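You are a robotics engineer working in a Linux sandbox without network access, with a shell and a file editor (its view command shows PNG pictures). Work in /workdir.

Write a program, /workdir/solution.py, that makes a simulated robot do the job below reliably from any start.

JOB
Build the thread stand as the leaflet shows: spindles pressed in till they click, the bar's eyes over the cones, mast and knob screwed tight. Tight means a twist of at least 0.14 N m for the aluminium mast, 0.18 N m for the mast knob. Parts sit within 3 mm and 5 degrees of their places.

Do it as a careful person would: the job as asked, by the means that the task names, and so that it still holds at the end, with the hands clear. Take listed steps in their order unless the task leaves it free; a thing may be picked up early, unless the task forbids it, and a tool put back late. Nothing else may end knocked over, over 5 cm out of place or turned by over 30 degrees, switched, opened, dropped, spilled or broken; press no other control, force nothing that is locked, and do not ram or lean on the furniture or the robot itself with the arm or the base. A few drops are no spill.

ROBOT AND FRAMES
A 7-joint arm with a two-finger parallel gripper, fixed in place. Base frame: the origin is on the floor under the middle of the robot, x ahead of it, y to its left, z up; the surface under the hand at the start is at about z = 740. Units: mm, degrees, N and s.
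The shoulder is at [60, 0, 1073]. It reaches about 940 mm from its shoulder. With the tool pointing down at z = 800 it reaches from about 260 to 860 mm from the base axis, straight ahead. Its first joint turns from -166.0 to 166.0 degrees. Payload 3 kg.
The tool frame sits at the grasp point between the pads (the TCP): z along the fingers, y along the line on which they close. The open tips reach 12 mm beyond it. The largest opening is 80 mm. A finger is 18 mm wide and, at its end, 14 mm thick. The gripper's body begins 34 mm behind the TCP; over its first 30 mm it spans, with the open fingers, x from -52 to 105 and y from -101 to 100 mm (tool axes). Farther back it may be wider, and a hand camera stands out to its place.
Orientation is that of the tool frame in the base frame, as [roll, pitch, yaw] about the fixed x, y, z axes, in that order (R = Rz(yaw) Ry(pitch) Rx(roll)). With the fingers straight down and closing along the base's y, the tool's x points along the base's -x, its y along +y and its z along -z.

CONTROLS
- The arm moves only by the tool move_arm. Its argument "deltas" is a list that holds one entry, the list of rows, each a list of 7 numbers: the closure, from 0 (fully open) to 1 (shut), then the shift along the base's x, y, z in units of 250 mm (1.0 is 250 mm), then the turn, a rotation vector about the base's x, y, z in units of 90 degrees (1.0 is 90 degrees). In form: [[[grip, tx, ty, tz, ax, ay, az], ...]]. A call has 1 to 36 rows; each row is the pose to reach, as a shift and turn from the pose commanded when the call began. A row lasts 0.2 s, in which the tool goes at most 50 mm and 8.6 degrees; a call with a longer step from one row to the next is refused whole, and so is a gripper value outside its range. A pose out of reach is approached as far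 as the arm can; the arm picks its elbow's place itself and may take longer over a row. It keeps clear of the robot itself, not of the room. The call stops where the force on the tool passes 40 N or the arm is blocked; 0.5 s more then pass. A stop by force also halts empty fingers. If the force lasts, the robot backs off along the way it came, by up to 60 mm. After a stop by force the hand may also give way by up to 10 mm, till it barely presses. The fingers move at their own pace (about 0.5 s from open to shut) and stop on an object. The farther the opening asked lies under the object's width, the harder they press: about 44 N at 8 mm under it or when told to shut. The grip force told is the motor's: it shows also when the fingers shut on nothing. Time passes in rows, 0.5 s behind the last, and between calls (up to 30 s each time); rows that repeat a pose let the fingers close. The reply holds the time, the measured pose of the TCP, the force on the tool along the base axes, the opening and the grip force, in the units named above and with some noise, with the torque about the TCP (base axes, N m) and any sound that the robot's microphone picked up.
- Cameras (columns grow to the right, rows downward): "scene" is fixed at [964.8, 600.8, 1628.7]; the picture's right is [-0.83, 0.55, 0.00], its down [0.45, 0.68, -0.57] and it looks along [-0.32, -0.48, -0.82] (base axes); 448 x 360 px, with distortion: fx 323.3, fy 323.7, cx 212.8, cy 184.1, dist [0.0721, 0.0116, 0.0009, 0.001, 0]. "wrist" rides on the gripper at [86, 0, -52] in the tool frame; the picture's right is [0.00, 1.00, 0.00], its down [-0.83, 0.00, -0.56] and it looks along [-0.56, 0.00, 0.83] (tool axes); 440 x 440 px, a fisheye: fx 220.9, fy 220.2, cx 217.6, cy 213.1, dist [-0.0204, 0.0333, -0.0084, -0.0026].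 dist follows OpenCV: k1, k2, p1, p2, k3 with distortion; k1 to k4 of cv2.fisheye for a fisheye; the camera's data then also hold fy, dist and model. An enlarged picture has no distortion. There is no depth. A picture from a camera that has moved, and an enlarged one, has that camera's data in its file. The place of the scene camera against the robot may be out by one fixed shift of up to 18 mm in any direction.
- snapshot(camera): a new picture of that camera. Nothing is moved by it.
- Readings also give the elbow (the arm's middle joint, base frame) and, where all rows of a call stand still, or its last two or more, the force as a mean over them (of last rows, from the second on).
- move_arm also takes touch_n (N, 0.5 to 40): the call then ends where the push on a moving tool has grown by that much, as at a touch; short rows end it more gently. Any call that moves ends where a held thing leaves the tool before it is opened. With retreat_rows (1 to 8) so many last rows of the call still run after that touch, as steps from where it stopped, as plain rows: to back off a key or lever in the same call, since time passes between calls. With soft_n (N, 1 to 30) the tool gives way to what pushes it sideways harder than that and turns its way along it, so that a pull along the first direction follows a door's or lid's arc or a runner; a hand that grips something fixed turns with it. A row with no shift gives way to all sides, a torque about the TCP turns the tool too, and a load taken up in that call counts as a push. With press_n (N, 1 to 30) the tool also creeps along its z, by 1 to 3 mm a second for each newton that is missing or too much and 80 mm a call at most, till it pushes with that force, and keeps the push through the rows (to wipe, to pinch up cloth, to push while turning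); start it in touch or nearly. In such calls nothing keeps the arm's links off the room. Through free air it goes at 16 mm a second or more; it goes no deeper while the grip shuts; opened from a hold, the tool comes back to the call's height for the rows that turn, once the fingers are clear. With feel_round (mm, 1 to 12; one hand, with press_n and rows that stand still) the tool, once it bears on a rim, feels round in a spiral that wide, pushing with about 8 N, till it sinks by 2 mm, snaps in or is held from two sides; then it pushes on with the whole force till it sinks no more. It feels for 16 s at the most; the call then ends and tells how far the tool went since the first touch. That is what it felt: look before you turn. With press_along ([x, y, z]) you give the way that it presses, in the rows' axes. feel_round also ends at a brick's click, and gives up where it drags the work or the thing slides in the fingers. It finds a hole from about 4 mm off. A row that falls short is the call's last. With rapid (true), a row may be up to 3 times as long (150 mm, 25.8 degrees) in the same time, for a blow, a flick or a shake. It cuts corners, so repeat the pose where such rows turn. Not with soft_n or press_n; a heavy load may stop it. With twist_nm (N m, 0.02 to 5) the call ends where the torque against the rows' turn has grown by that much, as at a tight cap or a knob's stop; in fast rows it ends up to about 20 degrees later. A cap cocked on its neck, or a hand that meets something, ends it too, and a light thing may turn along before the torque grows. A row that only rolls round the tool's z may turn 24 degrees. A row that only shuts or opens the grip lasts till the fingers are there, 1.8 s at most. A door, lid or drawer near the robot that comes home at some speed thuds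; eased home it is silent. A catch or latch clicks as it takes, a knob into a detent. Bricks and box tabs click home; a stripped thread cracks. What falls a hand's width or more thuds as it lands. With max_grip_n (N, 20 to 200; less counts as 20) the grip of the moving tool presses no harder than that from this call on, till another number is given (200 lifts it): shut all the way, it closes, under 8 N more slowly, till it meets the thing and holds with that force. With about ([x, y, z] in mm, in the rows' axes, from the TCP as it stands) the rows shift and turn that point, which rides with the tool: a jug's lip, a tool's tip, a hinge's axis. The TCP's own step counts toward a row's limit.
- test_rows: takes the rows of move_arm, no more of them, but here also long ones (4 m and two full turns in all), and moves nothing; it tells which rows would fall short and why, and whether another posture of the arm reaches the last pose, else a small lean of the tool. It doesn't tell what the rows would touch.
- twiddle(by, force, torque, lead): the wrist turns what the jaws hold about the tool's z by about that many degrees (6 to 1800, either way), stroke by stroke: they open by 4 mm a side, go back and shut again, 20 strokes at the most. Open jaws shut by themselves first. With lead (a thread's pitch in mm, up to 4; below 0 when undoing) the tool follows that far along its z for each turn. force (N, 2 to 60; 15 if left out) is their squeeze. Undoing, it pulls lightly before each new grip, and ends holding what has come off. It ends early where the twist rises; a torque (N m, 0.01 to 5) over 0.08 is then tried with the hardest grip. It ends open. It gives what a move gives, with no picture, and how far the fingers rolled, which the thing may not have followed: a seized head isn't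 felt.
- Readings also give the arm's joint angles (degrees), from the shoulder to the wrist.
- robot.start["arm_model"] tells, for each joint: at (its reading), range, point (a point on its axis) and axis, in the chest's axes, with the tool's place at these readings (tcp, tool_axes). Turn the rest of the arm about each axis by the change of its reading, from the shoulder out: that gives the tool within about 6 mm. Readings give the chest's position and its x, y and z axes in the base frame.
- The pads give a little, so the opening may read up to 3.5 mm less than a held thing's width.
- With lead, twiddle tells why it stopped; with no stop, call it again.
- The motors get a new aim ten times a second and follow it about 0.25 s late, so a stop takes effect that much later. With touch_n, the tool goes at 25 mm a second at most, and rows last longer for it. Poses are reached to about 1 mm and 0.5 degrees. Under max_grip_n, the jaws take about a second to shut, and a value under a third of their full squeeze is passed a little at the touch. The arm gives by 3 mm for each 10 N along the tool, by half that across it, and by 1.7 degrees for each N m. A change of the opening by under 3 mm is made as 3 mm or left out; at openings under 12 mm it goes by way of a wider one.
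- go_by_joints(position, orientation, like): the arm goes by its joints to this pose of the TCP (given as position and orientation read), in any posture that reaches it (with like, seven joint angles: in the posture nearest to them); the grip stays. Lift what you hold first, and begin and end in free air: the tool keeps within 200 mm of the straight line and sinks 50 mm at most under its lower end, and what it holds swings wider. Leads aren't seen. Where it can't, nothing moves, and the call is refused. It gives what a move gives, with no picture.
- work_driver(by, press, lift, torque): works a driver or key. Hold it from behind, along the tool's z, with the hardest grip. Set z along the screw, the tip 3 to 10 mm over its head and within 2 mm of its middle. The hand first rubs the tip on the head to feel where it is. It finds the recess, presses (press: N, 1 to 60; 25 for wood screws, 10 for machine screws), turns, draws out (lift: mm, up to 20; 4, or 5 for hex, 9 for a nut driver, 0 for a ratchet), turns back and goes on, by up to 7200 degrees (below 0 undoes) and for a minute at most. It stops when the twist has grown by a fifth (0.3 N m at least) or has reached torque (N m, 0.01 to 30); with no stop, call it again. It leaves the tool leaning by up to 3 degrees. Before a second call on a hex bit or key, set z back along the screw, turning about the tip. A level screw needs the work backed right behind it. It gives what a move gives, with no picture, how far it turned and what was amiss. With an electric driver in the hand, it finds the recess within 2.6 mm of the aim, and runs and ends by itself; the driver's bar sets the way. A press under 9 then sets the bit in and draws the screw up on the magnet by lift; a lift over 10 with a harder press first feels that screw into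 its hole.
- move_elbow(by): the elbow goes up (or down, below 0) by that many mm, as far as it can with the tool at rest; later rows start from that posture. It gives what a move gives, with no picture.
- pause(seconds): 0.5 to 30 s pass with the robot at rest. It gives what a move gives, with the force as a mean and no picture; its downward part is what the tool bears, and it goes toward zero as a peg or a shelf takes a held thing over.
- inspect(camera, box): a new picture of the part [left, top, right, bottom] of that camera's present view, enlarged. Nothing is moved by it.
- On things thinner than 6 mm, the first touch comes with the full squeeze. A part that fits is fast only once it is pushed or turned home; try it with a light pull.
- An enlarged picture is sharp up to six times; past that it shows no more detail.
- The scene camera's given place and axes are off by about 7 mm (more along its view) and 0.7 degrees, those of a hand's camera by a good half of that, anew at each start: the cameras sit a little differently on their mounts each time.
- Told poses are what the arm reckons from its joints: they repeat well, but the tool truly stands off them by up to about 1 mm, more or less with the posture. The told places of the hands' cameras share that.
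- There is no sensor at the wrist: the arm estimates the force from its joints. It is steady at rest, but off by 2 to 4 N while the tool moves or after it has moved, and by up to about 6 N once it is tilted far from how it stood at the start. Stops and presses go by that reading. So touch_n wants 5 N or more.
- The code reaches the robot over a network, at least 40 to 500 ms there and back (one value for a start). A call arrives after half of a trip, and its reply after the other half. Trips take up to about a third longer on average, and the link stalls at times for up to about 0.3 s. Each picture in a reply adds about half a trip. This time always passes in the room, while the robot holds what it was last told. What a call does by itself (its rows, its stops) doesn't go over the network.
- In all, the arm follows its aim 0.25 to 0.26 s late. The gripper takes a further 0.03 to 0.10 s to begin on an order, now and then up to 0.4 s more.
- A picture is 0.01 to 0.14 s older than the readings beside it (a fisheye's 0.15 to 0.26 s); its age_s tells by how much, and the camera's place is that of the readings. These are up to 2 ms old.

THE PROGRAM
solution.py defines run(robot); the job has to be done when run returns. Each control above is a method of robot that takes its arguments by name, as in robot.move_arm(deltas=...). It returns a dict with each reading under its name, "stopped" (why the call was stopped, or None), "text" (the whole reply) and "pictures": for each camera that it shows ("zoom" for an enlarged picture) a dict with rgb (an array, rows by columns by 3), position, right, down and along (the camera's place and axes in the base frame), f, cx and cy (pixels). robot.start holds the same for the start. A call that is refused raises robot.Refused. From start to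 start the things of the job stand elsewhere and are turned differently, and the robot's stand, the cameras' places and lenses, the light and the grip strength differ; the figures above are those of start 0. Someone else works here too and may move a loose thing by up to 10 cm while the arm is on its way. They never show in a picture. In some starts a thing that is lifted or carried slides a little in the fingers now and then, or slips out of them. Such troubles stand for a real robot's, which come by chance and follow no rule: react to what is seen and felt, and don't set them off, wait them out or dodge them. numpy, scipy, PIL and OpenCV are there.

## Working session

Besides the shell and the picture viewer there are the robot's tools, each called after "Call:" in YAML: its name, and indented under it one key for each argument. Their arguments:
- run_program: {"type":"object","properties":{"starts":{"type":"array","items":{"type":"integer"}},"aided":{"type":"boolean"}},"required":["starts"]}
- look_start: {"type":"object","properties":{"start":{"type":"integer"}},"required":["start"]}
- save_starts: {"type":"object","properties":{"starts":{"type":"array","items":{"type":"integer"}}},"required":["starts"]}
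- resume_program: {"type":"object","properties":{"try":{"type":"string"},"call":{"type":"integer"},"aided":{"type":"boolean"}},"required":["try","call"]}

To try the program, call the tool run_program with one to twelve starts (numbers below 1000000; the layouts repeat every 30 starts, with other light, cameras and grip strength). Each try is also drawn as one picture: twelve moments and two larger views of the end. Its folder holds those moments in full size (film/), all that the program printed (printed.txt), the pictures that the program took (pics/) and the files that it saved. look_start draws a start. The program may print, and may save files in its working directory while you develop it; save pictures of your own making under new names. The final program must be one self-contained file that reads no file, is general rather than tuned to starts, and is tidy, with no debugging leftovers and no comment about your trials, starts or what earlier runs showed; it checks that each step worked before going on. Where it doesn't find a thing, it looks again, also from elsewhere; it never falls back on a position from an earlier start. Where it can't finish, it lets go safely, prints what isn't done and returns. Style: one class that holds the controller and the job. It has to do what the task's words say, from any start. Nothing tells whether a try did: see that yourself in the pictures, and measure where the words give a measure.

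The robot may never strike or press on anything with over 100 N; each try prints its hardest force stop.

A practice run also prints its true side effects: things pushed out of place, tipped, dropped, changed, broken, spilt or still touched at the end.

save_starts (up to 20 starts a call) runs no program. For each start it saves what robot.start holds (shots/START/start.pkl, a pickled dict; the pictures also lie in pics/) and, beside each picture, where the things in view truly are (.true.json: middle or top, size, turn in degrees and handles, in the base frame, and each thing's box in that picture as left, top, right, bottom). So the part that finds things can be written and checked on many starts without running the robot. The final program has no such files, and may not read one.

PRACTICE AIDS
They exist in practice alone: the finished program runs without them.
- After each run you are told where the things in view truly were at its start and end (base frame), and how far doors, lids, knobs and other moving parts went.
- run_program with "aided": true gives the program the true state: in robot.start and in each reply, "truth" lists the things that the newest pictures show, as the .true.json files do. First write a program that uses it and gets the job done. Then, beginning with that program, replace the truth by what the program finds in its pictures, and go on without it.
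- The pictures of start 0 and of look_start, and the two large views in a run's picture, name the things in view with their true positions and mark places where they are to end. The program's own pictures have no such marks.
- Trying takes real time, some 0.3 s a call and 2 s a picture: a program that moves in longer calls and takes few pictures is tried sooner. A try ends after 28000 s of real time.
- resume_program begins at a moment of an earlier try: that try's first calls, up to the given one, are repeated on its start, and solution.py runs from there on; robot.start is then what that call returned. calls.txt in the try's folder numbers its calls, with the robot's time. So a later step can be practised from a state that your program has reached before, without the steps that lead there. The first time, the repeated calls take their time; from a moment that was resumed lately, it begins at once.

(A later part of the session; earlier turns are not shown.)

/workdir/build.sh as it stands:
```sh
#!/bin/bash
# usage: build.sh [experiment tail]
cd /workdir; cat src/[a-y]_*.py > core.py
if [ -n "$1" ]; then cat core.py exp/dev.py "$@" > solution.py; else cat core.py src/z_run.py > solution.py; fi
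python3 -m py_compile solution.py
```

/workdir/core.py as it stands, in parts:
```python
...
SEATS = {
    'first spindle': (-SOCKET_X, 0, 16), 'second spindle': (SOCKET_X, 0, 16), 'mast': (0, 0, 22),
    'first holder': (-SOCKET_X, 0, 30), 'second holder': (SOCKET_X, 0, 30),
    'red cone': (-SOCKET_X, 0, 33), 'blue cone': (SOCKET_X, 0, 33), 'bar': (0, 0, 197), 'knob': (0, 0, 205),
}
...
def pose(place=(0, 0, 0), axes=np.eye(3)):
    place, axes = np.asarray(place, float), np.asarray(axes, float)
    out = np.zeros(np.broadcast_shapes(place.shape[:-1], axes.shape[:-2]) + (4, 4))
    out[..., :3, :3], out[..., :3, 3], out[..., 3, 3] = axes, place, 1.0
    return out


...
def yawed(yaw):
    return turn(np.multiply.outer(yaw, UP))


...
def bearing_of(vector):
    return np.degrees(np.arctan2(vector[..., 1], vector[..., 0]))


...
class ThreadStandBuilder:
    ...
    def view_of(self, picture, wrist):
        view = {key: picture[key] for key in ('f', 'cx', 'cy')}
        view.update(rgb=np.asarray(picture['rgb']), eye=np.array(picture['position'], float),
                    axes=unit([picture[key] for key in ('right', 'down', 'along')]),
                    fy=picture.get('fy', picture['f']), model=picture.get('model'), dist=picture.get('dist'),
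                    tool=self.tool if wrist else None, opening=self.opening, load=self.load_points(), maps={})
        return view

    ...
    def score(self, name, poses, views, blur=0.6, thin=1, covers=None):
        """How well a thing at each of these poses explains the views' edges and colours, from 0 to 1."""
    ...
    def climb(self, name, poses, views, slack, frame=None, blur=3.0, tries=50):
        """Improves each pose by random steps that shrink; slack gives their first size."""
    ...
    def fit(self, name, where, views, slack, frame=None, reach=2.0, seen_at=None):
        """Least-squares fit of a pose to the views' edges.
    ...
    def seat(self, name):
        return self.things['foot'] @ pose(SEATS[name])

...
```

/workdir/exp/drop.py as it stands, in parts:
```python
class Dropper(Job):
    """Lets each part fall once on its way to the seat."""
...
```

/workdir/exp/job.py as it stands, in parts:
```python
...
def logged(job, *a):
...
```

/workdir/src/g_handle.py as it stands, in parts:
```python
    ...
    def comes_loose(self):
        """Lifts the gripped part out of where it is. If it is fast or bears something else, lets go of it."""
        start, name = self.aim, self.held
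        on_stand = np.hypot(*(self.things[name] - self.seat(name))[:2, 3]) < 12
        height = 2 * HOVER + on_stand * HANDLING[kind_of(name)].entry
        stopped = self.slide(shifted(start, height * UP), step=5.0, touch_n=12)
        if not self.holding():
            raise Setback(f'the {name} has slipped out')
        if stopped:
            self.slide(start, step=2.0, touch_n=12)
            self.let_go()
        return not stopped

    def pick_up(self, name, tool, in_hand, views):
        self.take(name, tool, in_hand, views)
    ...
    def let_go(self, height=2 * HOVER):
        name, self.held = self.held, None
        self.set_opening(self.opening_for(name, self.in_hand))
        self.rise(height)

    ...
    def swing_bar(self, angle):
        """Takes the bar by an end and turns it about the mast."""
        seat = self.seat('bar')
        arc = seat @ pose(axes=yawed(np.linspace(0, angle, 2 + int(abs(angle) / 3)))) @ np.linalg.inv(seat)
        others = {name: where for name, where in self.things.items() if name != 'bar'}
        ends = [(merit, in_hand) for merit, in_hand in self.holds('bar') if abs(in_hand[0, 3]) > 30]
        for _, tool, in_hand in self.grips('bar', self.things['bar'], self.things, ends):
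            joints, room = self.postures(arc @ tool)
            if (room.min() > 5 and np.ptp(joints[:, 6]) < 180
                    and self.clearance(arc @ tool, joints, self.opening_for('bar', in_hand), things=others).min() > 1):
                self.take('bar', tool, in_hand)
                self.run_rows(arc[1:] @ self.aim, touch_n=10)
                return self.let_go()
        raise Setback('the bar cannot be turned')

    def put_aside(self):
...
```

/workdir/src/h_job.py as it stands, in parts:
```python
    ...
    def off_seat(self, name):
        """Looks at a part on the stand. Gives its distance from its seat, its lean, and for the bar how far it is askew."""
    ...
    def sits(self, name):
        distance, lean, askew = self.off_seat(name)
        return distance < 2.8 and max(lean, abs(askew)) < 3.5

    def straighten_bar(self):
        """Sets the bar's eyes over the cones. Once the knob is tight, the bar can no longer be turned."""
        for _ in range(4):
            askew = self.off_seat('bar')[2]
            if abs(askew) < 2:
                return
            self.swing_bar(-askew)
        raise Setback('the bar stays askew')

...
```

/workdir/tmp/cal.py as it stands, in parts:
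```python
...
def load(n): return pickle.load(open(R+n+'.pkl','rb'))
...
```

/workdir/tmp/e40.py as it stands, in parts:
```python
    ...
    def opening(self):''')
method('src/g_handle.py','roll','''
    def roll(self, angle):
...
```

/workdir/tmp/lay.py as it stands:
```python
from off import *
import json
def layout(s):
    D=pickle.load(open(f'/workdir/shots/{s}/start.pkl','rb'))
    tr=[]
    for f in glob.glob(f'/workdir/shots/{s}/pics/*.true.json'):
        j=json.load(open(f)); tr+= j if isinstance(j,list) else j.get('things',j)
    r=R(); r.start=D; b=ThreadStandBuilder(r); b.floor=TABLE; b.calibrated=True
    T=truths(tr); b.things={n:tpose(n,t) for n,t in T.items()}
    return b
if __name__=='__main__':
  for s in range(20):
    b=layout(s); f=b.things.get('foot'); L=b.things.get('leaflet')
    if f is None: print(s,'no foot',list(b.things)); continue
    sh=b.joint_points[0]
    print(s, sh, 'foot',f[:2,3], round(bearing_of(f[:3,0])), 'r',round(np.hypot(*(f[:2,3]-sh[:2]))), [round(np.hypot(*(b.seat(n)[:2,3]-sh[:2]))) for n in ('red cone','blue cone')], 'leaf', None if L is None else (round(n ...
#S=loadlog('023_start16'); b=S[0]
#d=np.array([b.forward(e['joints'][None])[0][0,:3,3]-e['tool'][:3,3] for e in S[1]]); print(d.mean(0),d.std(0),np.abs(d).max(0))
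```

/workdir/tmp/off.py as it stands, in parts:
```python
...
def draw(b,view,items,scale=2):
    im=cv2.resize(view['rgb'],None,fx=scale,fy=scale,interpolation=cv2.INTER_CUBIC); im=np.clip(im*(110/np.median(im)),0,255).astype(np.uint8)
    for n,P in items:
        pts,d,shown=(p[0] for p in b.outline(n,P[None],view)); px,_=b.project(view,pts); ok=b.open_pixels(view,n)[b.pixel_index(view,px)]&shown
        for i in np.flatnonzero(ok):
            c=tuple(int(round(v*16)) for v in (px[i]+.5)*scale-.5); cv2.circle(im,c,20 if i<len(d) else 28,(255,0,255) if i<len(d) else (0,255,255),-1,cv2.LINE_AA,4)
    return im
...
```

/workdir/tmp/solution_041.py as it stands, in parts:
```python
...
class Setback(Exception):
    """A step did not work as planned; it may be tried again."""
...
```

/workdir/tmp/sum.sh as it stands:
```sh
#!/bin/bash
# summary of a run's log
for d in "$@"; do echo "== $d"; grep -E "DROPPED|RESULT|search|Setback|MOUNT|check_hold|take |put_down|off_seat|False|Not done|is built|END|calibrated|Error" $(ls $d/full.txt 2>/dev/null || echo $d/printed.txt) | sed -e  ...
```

```bash
cd /workdir; f=runs/031_start16/full.txt; [ -f $f ] || f=runs/031_start16/printed.txt; awk '/\[906s/{p=1} p' $f | cut -c1-260 | head -60
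```

```text
[906s cpu 64] refine bar True [0.74, 0.76] at [526.1  582.03 940.84] tilt 0.0 yaw 63.3 err [ 0.1   0.03 -0.16] true yaw 63.0
[906s cpu 64] off_seat bar (np.float64(0.8547244358622248), np.float64(0.00011459347208369784), np.float64(0.39462851930694853))
[906s cpu 64] take knob point [ 0. -0. 15.] tilt 0.0 tool [525.56 582.68 961.  ] lean (array([ 0., -0.,  0.]), np.float64(-137.1363632844743))
  #280 move_arm  p[494.5, 562.9, 1069.4] d[ 0.2 -0.4 -0.1] F[-0.05, -1.08, -1.25] T[0.17, -0.18, -0.06] w42.1 g0.0 q[42 31 14 76 -7 74 26]
  #281 move_arm  p[525.0, 582.6, 1011.2] d[-0.6 -0.1  0.2] F[-2.0, -1.2, -0.3] T[0.08, -0.19, 0.12] w42.1 g0.1 q[ 42  41  15  68 -10  72  13]
  #282 go_by_joints {'position': [525.4221673239408, 582.660170507919, 1011.05], 'like': [51.33239539881194, 40.36559598574183, -7.32128221180484e-15, 67.9395111329069, 0.09113034431694748, 71.73959296893614, 8.476683715991634], 'orientation': [179.92497929200
  #283 move_arm  p[525.4, 582.9, 1001.1] d[-0.2  0.2  0.1] F[-1.6, -1.4, 0.7] T[0.07, -0.28, 0.04] w42.1 g0.0 q[51 40  1 69 -1 70  9]
  #284 move_arm {'touch_n': 10} p[525.0, 583.1, 961.7] d[-0.6  0.4  0.7] F[-1.6, -0.5, -0.4] T[0.25, -0.22, -0.1] w42.1 g0.0 q[51 42  1 72 -1 66  9]
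  #285 move_arm  p[526.4, 582.1, 960.8] d[ 1.  -0.7 -0.4] F[0.15, -0.69, -0.33] T[0.09, -0.26, -0.11] w28.4 g31.0 q[50 42  1 72 -1 65  9]
  #286 twiddle {'by': 1800, 'force': 20, 'torque': 0.25, 'lead': 1.0} p[526.2, 581.9, 960.5] d[0. 0. 0.] F[-1.46, -1.21, -0.36] T[0.18, -0.22, -0.09] w44.6 g0.1 q[49 42  3 72 -2 66 24] fingers rolled: 232.0 strokes: 4 stopped: the twist at the wrist rose to th
  #287 move_arm {'twist_nm': 0.6} p[526.2, 581.9, 960.5] d[0. 0. 0.] F[-1.48, -1.15, -0.38] T[0.17, -0.21, -0.09] w44.6 g0.1 q[49 42  3 72 -2 66 24]
  #288 move_arm {'twist_nm': 0.6} p[526.2, 581.9, 960.5] d[0. 0. 0.] F[-1.2, -1.6, 0.2] T[0.21, 0.03, -0.07] w44.6 g0.0 q[49 42  3 72 -2 66 26]
  #289 move_arm {'twist_nm': 0.6} p[526.4, 581.8, 960.5] d[ 0.2 -0.1  0. ] F[-1.0, -1.1, -0.3] T[0.14, 0.1, 0.08] w44.6 g0.0 q[49 42  3 72 -2 66 28]
  #290 move_arm {'twist_nm': 0.6} p[526.5, 581.7, 960.5] d[ 0.2 -0.2  0. ] F[-0.7, -0.9, 0.0] T[0.23, 0.02, 0.1] w44.6 g0.0 q[50 42  2 72 -2 66 30]
  #291 move_arm {'twist_nm': 0.6} p[526.5, 581.7, 960.5] d[ 0.2 -0.1  0. ] F[-0.5, -1.2, -0.2] T[0.23, -0.06, 0.17] w44.6 g0.1 q[50 42  2 72 -2 66 32]
  #292 move_arm  p[526.5, 581.7, 960.6] d[ 0.1 -0.1  0.1] F[-0.71, -0.89, -0.2] T[0.2, -0.08, 0.19] w28.8 g31.3 q[50 42  2 72 -2 66 32]
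  #293 move_arm {'twist_nm': 0.6} p[526.3, 581.9, 960.6] d[-0.1  0.1  0.1] F[-0.7, -1.1, -0.1] T[0.15, -0.11, 0.41] w29.2 g31.1 q[50 42  2 72 -1 66 34]
  #294 move_arm {'twist_nm': 0.6} p[526.3, 581.8, 960.6] d[-0.  -0.   0.1] F[-0.9, -0.7, -0.4] T[0.26, -0.04, 0.35] w29.2 g30.6 q[50 42  2 72 -1 66 35]
  #295 move_arm {'twist_nm': 0.6} p[526.3, 581.9, 960.6] d[-0.   0.1  0.1] F[-1.1, -1.0, 0.3] T[0.11, -0.04, 0.22] w29.2 g30.7 q[50 42  1 72 -1 66 37]
  #296 move_arm {'twist_nm': 0.6} p[526.3, 581.9, 960.6] d[-0.   0.1  0. ] F[-1.4, -1.3, 0.5] T[-0.03, -0.23, 0.3] w29.2 g31.1 q[50 42  1 72 -1 66 38]
  #297 move_arm {'twist_nm': 0.6} p[526.3, 581.9, 960.6] d[-0.  0.  0.] F[-0.8, -0.2, -0.3] T[0.05, -0.16, 0.34] w29.2 g31.3 q[51 42  1 72 -1 66 39]
  #298 move_arm {'twist_nm': 0.6} p[526.3, 581.9, 960.6] d[-0.  0.  0.] F[-0.6, -0.8, -0.2] T[0.21, 0.1, 0.26] w29.2 g30.8 q[51 42  1 72  0 66 40]
  #299 move_arm {'twist_nm': 0.6} p[526.3, 581.9, 960.6] d[-0.  0.  0.] F[-0.9, -1.4, -0.1] T[0.21, -0.02, 0.17] w29.2 g31.6 q[51 42  0 72  0 66 41]
  #300 move_arm {'twist_nm': 0.6} p[526.4, 581.8, 960.6] d[ 0.1 -0.1  0. ] F[-0.6, -1.2, 0.4] T[0.09, 0.02, 0.07] w29.2 g31.3 q[51 42  0 72  0 66 42]
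  #301 move_arm {'twist_nm': 0.6} p[526.3, 581.8, 960.6] d[-0.  -0.1  0. ] F[-0.1, -0.9, 0.2] T[0.2, -0.03, 0.05] w29.2 g30.8 q[51 42  0 72  0 66 44]
  #302 move_arm {'twist_nm': 0.6} p[526.4, 581.8, 960.6] d[ 0.1 -0.   0. ] F[-0.2, -1.8, 0.4] T[0.08, -0.05, 0.03] w28.8 g30.5 q[51 42  0 72  0 66 45]
  #303 move_arm {'twist_nm': 0.6} p[526.4, 581.8, 960.6] d[ 0.1 -0.   0. ] F[0.3, -1.2, 0.4] T[0.1, 0.08, 0.03] w28.8 g30.7 q[52 42  0 72  0 66 46]
  #304 move_arm {'twist_nm': 0.6} p[526.4, 581.8, 960.6] d[ 0. -0.  0.] F[0.3, -1.0, 0.5] T[0.13, 0.11, 0.15] w28.8 g31.1 q[52 42  0 72  0 66 47]
  #305 move_arm {'twist_nm': 0.6} p[526.4, 581.8, 960.6] d[ 0. -0.  0.] F[0.4, -0.9, 0.1] T[0.04, 0.2, -0.04] w28.4 g31.0 q[52 42 -1 72  0 66 48]
  #306 move_arm {'twist_nm': 0.6} p[526.5, 581.8, 960.6] d[ 0.1 -0.   0. ] F[0.9, -0.5, 0.1] T[0.27, 0.22, 0.15] w28.4 g31.5 q[52 42 -1 72  1 66 50]
  #307 move_arm {'twist_nm': 0.6} p[526.5, 581.8, 960.7] d[ 0.1 -0.   0.1] F[0.8, -0.8, 0.0] T[-0.02, 0.28, -0.01] w28.4 g30.5 q[52 42 -1 72  1 66 50]
  #308 move_arm {'twist_nm': 0.6} p[526.5, 581.8, 960.7] d[ 0.1 -0.   0.1] F[0.7, -0.5, 0.0] T[0.05, 0.26, 0.08] w28.4 g31.2 q[52 42 -1 72  1 66 51]
  #309 move_arm {'twist_nm': 0.6} p[526.5, 581.8, 960.7] d[ 0.1 -0.   0.1] F[0.3, -0.1, -0.3] T[0.15, 0.12, 0.2] w28.4 g31.2 q[52 42 -1 72  1 66 53]
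  #310 move_arm {'twist_nm': 0.6} p[526.5, 581.8, 960.7] d[ 0. -0.  0.] F[0.2, -0.4, 0.0] T[0.13, -0.08, 0.39] w28.4 g31.1 q[52 42 -2 72  1 66 54]
  #311 move_arm {'twist_nm': 0.6} p[526.5, 581.8, 960.7] d[ 0. -0.  0.] F[0.3, -0.7, -0.1] T[0.03, -0.1, 0.23] w28.4 g31.3 q[52 42 -2 72  1 66 54]
  #312 move_arm {'twist_nm': 0.6} p[526.5, 581.9, 960.7] d[0.  0.1 0. ] F[-0.1, -1.1, -0.3] T[0.07, 0.18, 0.28] w28.4 g30.7 q[52 42 -2 72  2 66 56]
  #313 move_arm {'twist_nm': 0.6} p[526.4, 581.8, 960.7] d[-0.1 -0.   0. ] F[0.2, -0.6, -0.1] T[0.3, -0.08, 0.47] w28.4 g30.8 q[53 42 -2 72  2 66 57]
  #314 move_arm {'twist_nm': 0.6} p[526.4, 581.8, 960.7] d[-0.1 -0.   0. ] F[0.7, -0.5, -0.6] T[0.36, 0.02, 0.28] w28.4 g30.5 q[53 42 -2 72  2 66 58]
  #315 move_arm {'twist_nm': 0.6} p[526.4, 581.8, 960.7] d[-0. -0.  0.] F[0.6, -0.8, -0.4] T[0.1, 0.17, 0.5] w28.4 g31.4 q[53 42 -2 72  2 66 59]
  #316 move_arm {'twist_nm': 0.6} p[526.4, 581.8, 960.7] d[-0. -0.  0.] F[0.7, -1.3, -0.1] T[0.11, 0.14, 0.52] w28.4 g30.9 q[53 42 -3 72  2 66 60]
  #317 move_arm  p[526.5, 581.7, 960.7] d[ 0.1 -0.1  0. ] F[0.83, -1.17, -0.21] T[0.02, 0.21, -0.05] w42.5 g0.0 q[53 42 -3 72  2 66 61]
  #318 move_arm  p[526.4, 581.8, 1010.4] d[-0.  -0.  -0.3] F[-1.1, -1.2, -0.9] T[0.18, 0.05, -0.06] w42.5 g0.1 q[53 40 -3 68  2 72 61]
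  #319 move_arm  p[486.5, 583.4, 1083.3] d[-0.4  0.7 -0.7] F[-1.1, -1.0, -1.5] T[0.08, 0.04, 0.07] w42.5 g0.1 q[54 33 -1 69  0 78 54]
  #320 inspect
[992s cpu 65] refine knob True [0.84] at [525.18 582.37 953.71] tilt 0.0 yaw -0.1 err [-0.82  0.37  0.71] true yaw -82.0
  #321 move_arm  p[525.4, 543.6, 1084.8] d[ 0.2 -0.1  0.1] F[-1.2, -0.4, -1.2] T[0.23, -0.05, 0.07] w42.5 g0.1 q[ 41  32  12  72  -7  77 -37]
  #322 inspect
[998s cpu 66] refine knob True [0.85, 0.76] at [525.56 582.34 953.16] tilt 0.0 yaw -0.0 err [-0.44  0.34  0.16] true yaw -82.0
[998s cpu 66] off_seat knob (np.float64(0.36972888633735035), np.float64(0.00011459665254114654), np.float64(-0.0))
  #323 move_arm  p[525.4, 544.9, 1070.2] d[-0.2 -1.   0.9] F[-1.6, -0.6, -1.3] T[0.24, -0.07, -0.02] w42.5 g0.0 q[ 41  32  12  73  -7  75 -37]
  #324 inspect
[1002s cpu 66] refine bar True [0.68] at [524.97 582.37 941.41] tilt 0.0 yaw 58.3 err [-0.03 -0.63  0.41] true yaw 58.0
  #325 move_arm  p[488.3, 582.4, 1069.9] d[0.2 0.  0.1] F[-1.7, -0.5, -1.3] T[0.03, -0.19, -0.03] w42.5 g0.0 q[53 33  1 71 -1 76 54]
  #326 inspect
[1008s cpu 67] refine bar True [0.67, 0.76] at [524.88 582.49 941.06] tilt 0.0 yaw 58.3 err [-0.12 -0.51  0.06] true yaw 58.0
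[1008s cpu 67] off_seat bar (np.float64(0.7086686327892924), np.float64(0.00011459665254114654), np.float64(-4.5233916272006525))
  #327 move_arm  p[453.4, 526.6, 1081.4] d[ 0.3 -0.4  0. ] F[0.3, -0.8, -2.4] T[0.39, 0.04, 0.01] w42.5 g0.1 q[ 43  12  11 106  -5  49 -35]
  #328 move_arm  p[421.1, 475.6, 1092.1] d[ 0.7  0.1 -0.1] F[-0.7, -0.2, -2.1] T[0.14, -0.06, -0.02] w42.5 g0.1 q[  38   -3   14  128   -3   28 -121]
  #329 move_arm  p[400.9, 444.0, 1099.0] d[0.5 0.1 0.2] F[-1.1, -1.3, -0.8] T[0.27, 0.0, 0.06] w42.5 g0.1 q[  44  -11    8  140   -3   17 -173]
  #330 inspect
```

```bash
cd /workdir/tmp; cat > pv.py <<'E'
from lay import *
import json
def view(run,i):
    p=f'/workdir/runs/{run}/pics/{i:03d}_zoom'
    j=json.load(open(p+'.json')); j['rgb']=np.array(Image.open(p+'.png').convert('RGB'))
    return j
def mk(b,j):
    v=b.view_of(j,False); return v
if __name__=='__main__':
  b=layout(6); foot=pose((509,565,740),yawed(57.)); b.things={'foot':foot}
  for n in SEATS: b.things[n]=b.seat(n)
  ims=[]
  for ids in ((414,),(418,),(443,),(446,),(468,),(471,)):
    vs=[mk(b,view('041_start96',i)) for i in ids]
    b.things['bar']=b.seat('bar')
    w=b.climb('bar',b.seat('bar')[None],vs,np.array([3,3,0,0,0,4.]),blur=2.5)[0]
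    w=b.fit('bar',w,vs,np.array([3,3,0,0,0,4.]))
    print(ids,w[:3,3],bearing_of(w[:3,0]),b.score('bar',w[None],vs))
    ims.append(draw(b,vs[0],[('bar',w)],1))
  Image.fromarray(np.vstack([np.hstack(ims[:3]),np.hstack(ims[3:])])).save('a.png')
E
python3 pv.py
```

```text
(414,) [509. 565. 937.] 57.0 [0.]
(418,) [509. 565. 937.] 57.0 [0.]
(443,) [510.86 572.03 937.  ] 57.99283903392172 [0.66]
(446,) [517.42 564.79 937.  ] 58.09590558692417 [0.34]
(468,) [507.11 572.76 937.  ] 59.92911718526038 [0.68]
(471,) [516.95 564.12 937.  ] 59.73056049409137 [0.6]
```

```bash
cd /workdir/tmp; python3 - <<'E'
from ed import *
import inspect
print(inspect.getsource(sub))
E
cd /workdir; python3 - <<'E'
import re
p='src/h_job.py'; s=open(p).read()
s=s.replace("""        for _ in range(4):
            askew = self.off_seat('bar')[2]
            if abs(askew) < 2:
                return
            self.swing_bar(-askew)
""","""        for limit in (1.3, 1.7, 2.1, 2.5):
            askew = self.off_seat('bar')[2]
            if abs(askew) < limit or not self.swing_bar(-askew) and abs(askew) < 3.5:
                return
""")
s=s.replace("return distance < 2.8 and max(lean, abs(askew)) < 3.5","return distance < 2.8 and lean < 3.5 and abs(askew) < 4.5")
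open(p,'w').write(s)
p='src/g_handle.py'; s=open(p).read()
s=s.replace('"""Takes the bar by an end and turns it about the mast."""','"""Takes the bar by an end and turns it about the mast. Tells whether it could."""')
s=s.replace("""                return self.let_go()
        raise Setback('the bar cannot be turned')
""","""                self.let_go()
                return True
        return False
""")
open(p,'w').write(s)
E
cat > exp/x.py <<'E'

def run(robot):
    logged(Dropper(robot, ['first spindle', 'second spindle', 'first holder', 'second holder', 'bar', 'knob']))
E
./build.sh exp/job.py exp/drop.py exp/x.py
```

```text
def sub(f, a, b):
    f='/workdir/'+f
    s=open(f).read(); assert s.count(a)==1,(f,a,s.count(a)); open(f,'w').write(s.replace(a,b))
```

Call:
run_program:
  starts: [65,68,73,77]
  aided: true

```text
start 65: the program ran to its end; ended at 1231 s after 462 calls; force stops 0; side effects: none; picture: runs/042_start65/film.png
truly, at the start (base frame, mm): oblong iron foot middle [567.0, 484.0, 757.0], turned 167.0 degrees; cone holder middle [849.0, 294.0, 764.0], turned 11.0 degrees; red thread cone middle [601.0, 291.0, 792.0], turned -47.0 degrees; cone holder middle [674.0, 213.0, 756.0], turned 38.0 degrees; blue thread cone middle [741.0, 376.0, 800.0], turned -54.0 degrees; thread guide bar middle [453.0, 708.0, 760.0], turned 135.0 degrees; wooden spindle middle [421.0, 612.0, 800.0], turned 135.0 degrees; wooden spindle middle [378.0, 655.0, 800.0], turned 135.0 degrees; aluminium mast middle [328.0, 706.0, 844.0], turned 135.0 degrees; mast knob middle [329.0, 567.0, 748.0], turned -66.0 degrees; thread stand leaflet middle [362.0, 314.0, 873.0], turned 134.0 degrees
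truly, at the end (base frame, mm): oblong iron foot middle [567.0, 484.0, 757.0], turned 167.0 degrees; cone holder middle [510.0, 497.0, 786.0], turned -164.0 degrees; red thread cone middle [624.0, 470.0, 825.0], turned -80.0 degrees; cone holder middle [624.0, 471.0, 786.0], turned -41.0 degrees; blue thread cone middle [510.0, 497.0, 825.0], turned 63.0 degrees; thread guide bar middle [567.0, 485.0, 941.0], turned 168.0 degrees; wooden spindle middle [624.0, 471.0, 809.0], turned 109.0 degrees; wooden spindle middle [511.0, 497.0, 809.0], turned -72.0 degrees; aluminium mast middle [567.0, 484.0, 858.0], turned 113.0 degrees; mast knob middle [567.0, 484.0, 953.0], turned -155.0 degrees; thread stand leaflet middle [362.0, 314.0, 873.0], turned 134.0 degrees
RESULT missing []

start 68: the program ran to its end; ended at 1118 s after 460 calls; force stops 0; side effects: none; picture: runs/042_start68/film.png
truly, at the start (base frame, mm): oblong iron foot middle [696.0, -60.0, 757.0], turned -1.0 degrees; cone holder middle [684.0, -365.0, 761.0], turned -114.0 degrees; red thread cone middle [598.0, -327.0, 800.0], turned -146.0 degrees; cone holder middle [703.0, -168.0, 764.0], turned 62.0 degrees; blue thread cone middle [674.0, -250.0, 800.0], turned -100.0 degrees; thread guide bar middle [638.0, 257.0, 760.0], turned 89.0 degrees; wooden spindle middle [547.0, 213.0, 800.0], turned 89.0 degrees; wooden spindle middle [548.0, 273.0, 800.0], turned 89.0 degrees; aluminium mast middle [549.0, 345.0, 844.0], turned 89.0 degrees; mast knob middle [639.0, 359.0, 756.0], turned 89.0 degrees; thread stand leaflet middle [405.0, -80.0, 873.0], turned 100.0 degrees; cone board middle [664.0, -248.0, 744.0], turned 85.0 degrees
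truly, at the end (base frame, mm): oblong iron foot middle [695.0, -60.0, 757.0], turned -1.0 degrees; cone holder middle [869.0, -293.0, 756.0], turned -67.0 degrees; red thread cone middle [639.0, -58.0, 825.0], turned -62.0 degrees; cone holder middle [638.0, -58.0, 786.0], turned 61.0 degrees; blue thread cone middle [674.0, -250.0, 800.0], turned -100.0 degrees; thread guide bar middle [696.0, -59.0, 941.0], turned -1.0 degrees; wooden spindle middle [637.0, -59.0, 809.0], turned -97.0 degrees; wooden spindle middle [753.0, -61.0, 809.0], turned -110.0 degrees; aluminium mast middle [695.0, -60.0, 858.0], turned 49.0 degrees; mast knob middle [639.0, 358.0, 756.0], turned 89.0 degrees; thread stand leaflet middle [405.0, -80.0, 873.0], turned 100.0 degrees; cone board middle [664.0, -248.0, 744.0], turned 85.0 degrees
the first holder does not go into its place. | the second holder has been moved. | the second holder cannot be gripped. | RESULT failed second holder | the knob cannot be gripped. | RESULT failed knob | RESULT missing ['second holder', 'blue cone', 'knob']

start 73: the program ran to its end; ended at 1045 s after 429 calls; force stops 0; side effects: none; picture: runs/042_start73/film.png
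truly, at the start (base frame, mm): oblong iron foot middle [570.0, 446.0, 757.0], turned 34.0 degrees; cone holder middle [625.0, 279.0, 756.0], turned -74.0 degrees; red thread cone middle [765.0, 123.0, 792.0], turned -145.0 degrees; cone holder middle [809.0, 343.0, 764.0], turned 135.0 degrees; blue thread cone middle [848.0, 264.0, 800.0], turned -85.0 degrees; thread guide bar middle [462.0, 671.0, 760.0], turned 129.0 degrees; wooden spindle middle [420.0, 580.0, 800.0], turned 129.0 degrees; wooden spindle middle [383.0, 627.0, 800.0], turned 129.0 degrees; aluminium mast middle [338.0, 683.0, 844.0], turned 129.0 degrees; mast knob middle [426.0, 643.0, 756.0], turned -45.0 degrees; mast board middle [411.0, 663.0, 754.0], turned 129.0 degrees; thread stand leaflet middle [421.0, 272.0, 873.0], turned 135.0 degrees
truly, at the end (base frame, mm): oblong iron foot middle [570.0, 446.0, 757.0], turned 34.0 degrees; cone holder middle [522.0, 414.0, 786.0], turned 2.0 degrees; red thread cone middle [522.0, 414.0, 825.0], turned -91.0 degrees; cone holder middle [618.0, 478.0, 786.0], turned -45.0 degrees; blue thread cone middle [618.0, 477.0, 825.0], turned 84.0 degrees; thread guide bar middle [556.0, 311.0, 744.0], turned -35.0 degrees; wooden spindle middle [522.0, 414.0, 809.0], turned -19.0 degrees; wooden spindle middle [618.0, 478.0, 809.0], turned 103.0 degrees; aluminium mast middle [570.0, 446.0, 858.0], turned 103.0 degrees; mast knob middle [425.0, 643.0, 756.0], turned -45.0 degrees; thread stand leaflet middle [421.0, 272.0, 873.0], turned 135.0 degrees
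the first holder has been moved. | the bar cannot be gripped. | RESULT failed bar | RESULT missing ['bar', 'knob']

start 77: the program ran to its end; ended at 2883 s after 876 calls; force stops 0; side effects: none; picture: runs/042_start77/film.png
truly, at the start (base frame, mm): oblong iron foot middle [636.0, 145.0, 757.0], turned 96.0 degrees; cone holder middle [719.0, -57.0, 764.0], turned 100.0 degrees; red thread cone middle [833.0, 8.0, 792.0], turned 55.0 degrees; cone holder middle [592.0, -57.0, 756.0], turned 26.0 degrees; blue thread cone middle [580.0, -165.0, 792.0], turned 27.0 degrees; thread guide bar middle [771.0, 375.0, 760.0], turned 80.0 degrees; wooden spindle middle [675.0, 346.0, 800.0], turned 80.0 degrees; wooden spindle middle [685.0, 405.0, 800.0], turned 80.0 degrees; aluminium mast middle [697.0, 476.0, 844.0], turned 80.0 degrees; mast knob middle [580.0, 361.0, 748.0], turned 18.0 degrees; thread stand leaflet middle [431.0, 215.0, 873.0], turned 93.0 degrees
truly, at the end (base frame, mm): 
the second spindle cannot be gripped. | the first holder is not in the fingers. | the knob cannot be gripped. | RESULT failed knob | RESULT missing ['knob']
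```

```bash
cd /workdir; for s in 68 73 77; do W=210 tmp/sum.sh runs/042_start$s | grep -vE "check_hold|off_seat" ; done | cut -c1-210 | head -170
```

```text
== runs/042_start68
[8s c2] search leaflet 0.65 (([404.38, -82.28, 878.19]), ([0., 0., 1.]))
[8s c3] search foot 0.56 (([695.33, -61.73, 762.81]), ([0., 0., 1.]))
[21s c5] search leaflet 0.79 (([405.87, -81.08, 881.84]), ([0., 0., 1.]))
[21s c6] search tray 0.84 (([594.54, 280.05, 747.79]), ([0., 0., 1.]))
[21s c7] search other tray 0.62 (([ 663.35, -250.08, 747.86]), ([0., 0., 1.]))
[21s c10] search first holder 0.63 (([ 703.08, -170.19, 767.74]), ([ 0.01, -0.02, 1. ]))
[21s c12] search second holder 0.62 (([ 682.92, -366.81, 767.19]), ([-0.03, -0.16, 0.99]))
[21s c13] search red cone 0.55 (([ 597.1 , -329.87, 803.75]), ([-0.05, -0. , 1. ]))
[21s c15] search blue cone 0.4 (([ 675.29, -253.51, 798.92]), ([ 0.03, -0.01, 1. ]))
[21s c19] search knob 0.48 (([640.16, 354.03, 766.96]), ([-0.03, 0.08, 1. ]))
[59s c23] search tray 0.84 (([593.98, 282.73, 744. ]), ([0., 0., 1.]))
[59s c24] search other tray 0.77 (([ 664.85, -247.22, 744. ]), ([0., 0., 1.]))
[59s c25] calibrated [-1.52 -2.98 3.62 0.16 -0.01 -0.22] at [696.55 -58.92 757.5 ] tilt 0.0 yaw -1.4 err [0.55 1.08 0.5 ] true yaw -1.0
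[59s c26] MOUNT first spindle
[72s c28] take first spindle point [ 0. -0. 85.] tilt 0.0 tool [547.62 213.72 833.17] lean (([-0., -0., 0.]), (-110.73660932839475))
[97s c28] DROPPED first spindle from [611.4 23.7 880.8] [([652.0, 27.0, 755.0], 136.0), ([548.0, 273.0, 800.0], 89.0)]
Setback: injected.
[98s c28] MOUNT first spindle
[115s c33] search first spindle 0.71 (([654.06, 28.06, 754.85]), ([-0.49, 0.86, -0.16]))
[129s c37] take first spindle point [ 8. -0. 64.] tilt 48.0 tool [646.79 38.62 761.07] lean (([-44.69, -25.66, 0. ]), (-60.26122320563251))
[190s c41] MOUNT second spindle
[201s c43] take second spindle point [ 0. -0. 85.] tilt 0.0 tool [548.04 273.88 833.45] lean (([-0., -0., 0.]), (-95.73951312927905))
[221s c44] DROPPED second spindle from [606.5 178. 882.6] [([637.0, -59.0, 809.0], -96.0), ([538.0, 79.0, 746.0], 50.0)]
Setback: injected.
[222s c44] MOUNT second spindle
[235s c49] search second spindle 0.7 (([538.33, 80.01, 746.64]), ([-0.77, 0.63, -0.01]))
[249s c53] take second spindle point [10.5 -0. 64. ] tilt 48.0 tool [547. 72.47 756.97] lean (([26.48, 32.6 , -0. ]), (140.45531310297653))
[291s c56] take second spindle point [ 0. -0. 85.] tilt 0.0 tool [753.91 -60. 842.76] lean (([ 0., -0., 0.]), (-56.12518005198806))
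[312s c56] MOUNT mast
[321s c58] take mast point [ 0. -0. 168.] tilt 0.0 tool [549.16 345.92 916.92] lean (([-0., 0., 0.]), (-100.6849512308121))
[506s c62] MOUNT first holder
[515s c64] take first holder point [ 0. -0. 28.] tilt 0.0 tool [ 704.04 -167. 776.8 ] lean (([ 0., -0., 0.]), (-55.04945627348627))
[536s c65] DROPPED first holder from [568.2 -51.8 946.6] []
Setback: injected.
[537s c65] MOUNT first holder
[548s c67] search first holder 0.7 (([536.67, -67.74, 755.71]), ([ 0.03, -0.01, 1. ]))
[558s c69] take first holder point [ 0. -0. 28.] tilt 0.0 tool [536.46 -67.84 768.38] lean (([ 0., 0., -0.]), (-10.118008993820752))
Setback: the first holder does not go into its place.
[588s c71] MOUNT first holder
[612s c74] MOUNT second holder
[621s c76] take second holder point [ 0. -0. 28.] tilt 0.0 tool [ 684.97 -366.36 773.25] lean (([12.31, -1.37, 0. ]), (-84.96829736549165))
[644s c77] DROPPED second holder from [ 779.6 -243.2 875.9] [([785.0, -247.0, 756.0], -68.0), ([637.0, -58.0, 786.0], 61.0)]
Setback: injected.
[645s c77] MOUNT second holder
[659s c80] search second holder 0.68 (([ 786.33, -246.44, 757.89]), ([-0.02, 0.01, 1. ]))
[659s c84] search knob 0.29 (([ 368.18, -420.88, 765.83]), ([ 0.09, -0.79, 0.61]))
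[675s c85] take second holder point [ 0. -0. 28.] tilt 0.0 tool [ 786.06 -246.8 768.79] lean (([-0., -0., 0.]), (-114.97607527444978))
[680s c86] refine second holder False [0.87, 0.86, 0.0] at [ 786.06 -246.8 756.79] tilt 0.0 yaw 0.0 err [-82.94 46.2 0.79] true yaw -67.0
Setback: the second holder has been moved.
[682s c86] MOUNT second holder
[684s c87] refine second holder False [0.0] at [ 786.06 -246.8 756.79] tilt 0.0 yaw 0.0 err [-82.94 46.2 0.79] true yaw -67.0
[698s c89] search second holder 0.71 (([ 870.17, -292.91, 756.41]), ([-0.03, 0.01, 1. ]))
Setback: the second holder cannot be gripped.
[723s c99] MOUNT second holder
Setback: the second holder cannot be gripped.
[728s c108] MOUNT second holder
Setback: the second holder cannot be gripped.
[743s c117] MOUNT second holder
Setback: the second holder cannot be gripped.
RESULT failed second holder
[757s c127] MOUNT red cone
[774s c128] take red cone point [ 0. -0. 86.] tilt 0.0 tool [ 598.9 -326.12 833.98] lean (([ 0., -0., 0.]), (-120.28108077760221))
[819s c132] MOUNT bar
[828s c134] take bar point [ 0. -0. 13.5] tilt 0.0 tool [638.31 257.76 769.11] lean (([ 0., -0., 0.]), (-90.6479826033959))
[853s c136] DROPPED bar from [715.7 221.1 871.4] [([710.0, 261.0, 744.0], 87.0)]
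Setback: injected.
[854s c136] MOUNT bar
[866s c150] search bar 0.67 (([710.59, 261.57, 746.87]), ([-0.06, 0.02, 1. ]))
[892s c152] take bar point [-48. -0. 14.] tilt 0.0 tool [713.03 310.18 754.26] lean (([ 0., 0., -0.]), (-92.52018964670847))
[933s c157] MOUNT knob
Setback: the knob cannot be gripped.
[1029s c203] MOUNT knob
Setback: the knob cannot be gripped.
[1042s c209] MOUNT knob
Setback: the knob cannot be gripped.
[1056s c216] MOUNT knob
Setback: the knob cannot be gripped.
[1070s c223] MOUNT knob
Setback: the knob cannot be gripped.
[1086s c231] MOUNT knob
Setback: the knob cannot be gripped.
RESULT failed knob
RESULT missing ['second holder', 'blue cone', 'knob']
[1118s c240] END 568 MB
== runs/042_start73
[9s c2] search leaflet 0.78 (([418.76, 275.35, 876.65]), ([0., 0., 1.]))
[9s c3] search foot 0.59 (([568.04, 448.19, 757.6 ]), ([0., 0., 1.]))
[24s c6] search leaflet 0.63 (([418.68, 274.71, 871.82]), ([0., 0., 1.]))
[24s c7] search tray 0.71 (([408.88, 663.67, 741.84]), ([0., 0., 1.]))
[24s c7] search other tray 0.61 (([809.07, 278.93, 740.01]), ([0., 0., 1.]))
[24s c11] search first holder 0.62 (([622.27, 280.74, 753.32]), ([-0.02, 0.03, 1. ]))
[24s c15] search second holder 0.53 (([807.09, 344.81, 761.46]), ([-0.07, 0.01, 1. ]))
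[24s c16] search red cone 0.49 (([757.64, 127.98, 792.2 ]), ([ 0.07, -0.06, 1. ]))
[24s c18] search blue cone 0.5 (([845.24, 264.77, 800.65]), ([-0.02, 0.01, 1. ]))
[24s c22] search knob 0.56 (([422.84, 644.26, 755.58]), ([-0.01, -0.1 , 1. ]))
[64s c26] search tray 0.8 (([411.03, 661.99, 744. ]), ([0., 0., 1.]))
[64s c27] search other tray 0.79 (([811.06, 277.37, 744. ]), ([0., 0., 1.]))
[64s c27] calibrated [ 1.34 0.33 -1.92 -0.18 0.1 -0.37] at [569.28 446.19 757.5 ] tilt 0.0 yaw 33.6 err [-0.72 0.19 0.5 ] true yaw 34.0
[64s c34] MOUNT first spindle
[82s c35] take first spindle point [ 0. -0. 85.] tilt 0.0 tool [419.9 580.09 833.14] lean (([-0., -0., 0.]), (-95.85350427292785))
[104s c36] DROPPED first spindle from [462.7 509. 882.3] [([549.0, 524.0, 756.0], -143.0), ([383.0, 627.0, 800.0], 129.0)]
Setback: injected.
[106s c36] MOUNT first spindle
[120s c41] search first spindle 0.67 (([547.93, 523.55, 758.81]), ([-0.73, 0.65, -0.2 ]))
[134s c45] take first spindle point [ 8. -0. 64.] tilt 48.0 tool [555. 517.63 765.22] lean (([20.47, 22.88, -0. ]), (139.37253407587514))
[178s c48] take first spindle point [ 0. -0. 85.] tilt 0.0 tool [520.84 413.35 841.48] lean (([ 0., -0., 0.]), (-6.478841653975199))
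[198s c48] MOUNT second spindle
[206s c49] take second spindle point [ 0. -0. 85.] tilt 0.0 tool [382.37 626.31 832.86] lean (([-0., 0., 0.]), (-0.8631514783611673))
[228s c50] DROPPED second spindle from [476.5 566.4 882.1] [([522.0, 414.0, 809.0], -19.0), ([433.0, 593.0, 801.0], 125.0)]
Setback: injected.
[229s c50] MOUNT second spindle
[240s c56] search second spindle 0.37 (([431.91, 593.01, 800.53]), ([0. , 0.01, 1. ]))
[255s c58] take second spindle point [ 0. -0. 85.] tilt 0.0 tool [432.45 593.24 833.14] lean (([ 0., -0., 0.]), (-40.01212394389609))
[288s c59] MOUNT mast
[296s c61] take mast point [ 0. -0. 168.] tilt 0.0 tool [336.71 682.23 916.15] lean (([-0., -0., 0.]), (-135.93792597049864))
[496s c66] MOUNT first holder
[505s c67] take first holder point [ 0. -0. 28.] tilt 0.0 tool [624.55 279.71 768.36] lean (([-0., -0., 0.]), (10.09214529948654))
[518s c68] refine first holder False [0.79, 0.75, 0.0] at [624.55 279.71 756.36] tilt 0.0 yaw 0.1 err [-35.45 -67.29 0.36] true yaw -67.0
Setback: the first holder has been moved.
[520s c68] MOUNT first holder
[522s c69] refine first holder False [0.0] at [624.55 279.71 756.36] tilt 0.0 yaw 0.1 err [-35.45 -67.29 0.36] true yaw -67.0
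[533s c73] search first holder 0.69 (([660.13, 346.97, 756.43]), ([-0. , -0.01, 1. ]))
[546s c75] take first holder point [ 0. -0. 28.] tilt 0.0 tool [659.66 347.06 767.55] lean (([ 0., -0., 0.]), (-54.98139899401753))
[567s c76] DROPPED first holder from [606.3 318.9 972.5] [([619.0, 326.0, 756.0], -67.0), ([809.0, 343.0, 764.0], 135.0)]
Setback: injected.
[568s c76] MOUNT first holder
[580s c80] search first holder 0.69 (([619.2 , 326.09, 756.63]), ([ 0. , -0.03, 1. ]))
[593s c83] take first holder point [ 0. -0. 28.] tilt 0.0 tool [618.84 326.47 768.06] lean (([-0., 0., 0.]), (-64.95715462982909))
[637s c86] MOUNT second holder
[649s c90] take second holder point [-0. -0. 28.] tilt 24.0 tool [808.98 343.15 776.21] lean (([-10.02, -21.81, 0. ]), (-24.68244039710149))
[684s c92] DROPPED second holder from [618.3 478. 913.8] [([522.0, 414.0, 786.0], 2.0), ([536.0, 585.0, 756.0], 75.0)]
Setback: injected.
[686s c92] MOUNT second holder
[701s c96] search second holder 0.67 (([535.5 , 585.43, 756.81]), ([-0.02, -0.01, 1. ]))
[716s c98] take second holder point [ 0. -0. 28.] tilt 0.0 tool [535.69 585.55 768.17] lean (([ 0., -0., 0.]), (-45.0291618266153))
[758s c102] MOUNT red cone
[767s c104] take red cone point [ 0. -0. 86.] tilt 0.0 tool [764.14 123.78 825.55] lean (([-0., 0., 0.]), (-55.12572073437974))
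[811s c108] MOUNT blue cone
[819s c111] take blue cone point [ 0. -0. 86.] tilt 12.0 tool [847.67 264.76 834.15] lean (([ -1.05, -11.95, 0. ]), (174.98870117499615))
[869s c115] MOUNT bar
[879s c118] take bar point [-24. -0. 13.5] tilt 0.0 tool [446.07 689.84 769.14] lean (([ 0., -0., 0.]), (-51.10332943443763))
[906s c119] DROPPED bar from [548. 426.8 992.6] [([556.0, 311.0, 744.0], -35.0)]
Setback: injected.
[908s c119] MOUNT bar
[923s c127] search bar 0.64 (([555.63, 311.38, 744.9 ]), ([-0.01, -0. , 1. ]))
Setback: the bar cannot be gripped.
[955s c141] MOUNT bar
Setback: the bar cannot be gripped.
[976s c155] MOUNT bar
Setback: the bar cannot be gripped.
[998s c167] MOUNT bar
Setback: the bar cannot be gripped.
[1018s c179] MOUNT bar
Setback: the bar cannot be gripped.
RESULT failed bar
RESULT missing ['bar', 'knob']
[1045s c192] END 571 MB
== runs/042_start77
[8s c2] search leaflet 0.56 (([431.4 , 213.8 , 862.71]), ([0., 0., 1.]))
[8s c3] search foot 0.52 (([637.33, 143.89, 750.37]), ([0., 0., 1.]))
[25s c6] search leaflet 0.6 (([432.44, 213.27, 869.15]), ([0., 0., 1.]))
[25s c7] search tray 0.69 (([732.52, 408.06, 731.36]), ([0., 0., 1.]))
[25s c7] search other tray 0.68 (([ 716.74, -111.64, 731.03]), ([0., 0., 1.]))
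[25s c12] search first holder 0.59 (([593.73, -58.19, 746.2 ]), ([-0. , 0.01, 1. ]))
[25s c17] search second holder 0.53 (([719.95, -58.32, 752.94]), ([-0.03, -0.02, 1. ]))
[25s c19] search red cone 0.47 (([832.69, 8.31, 784.16]), ([-0.01, -0.02, 1. ]))
[25s c20] search blue cone 0.45 (([ 581.8 , -165.36, 784.08]), ([-0.01, -0.02, 1. ]))
[25s c24] search knob 0.63 (([582.08, 360.19, 741.89]), ([-0.12, -0.11, 0.99]))
[72s c28] search tray 0.7 (([ 714.68, -110.12, 744. ]), ([0., 0., 1.]))
```

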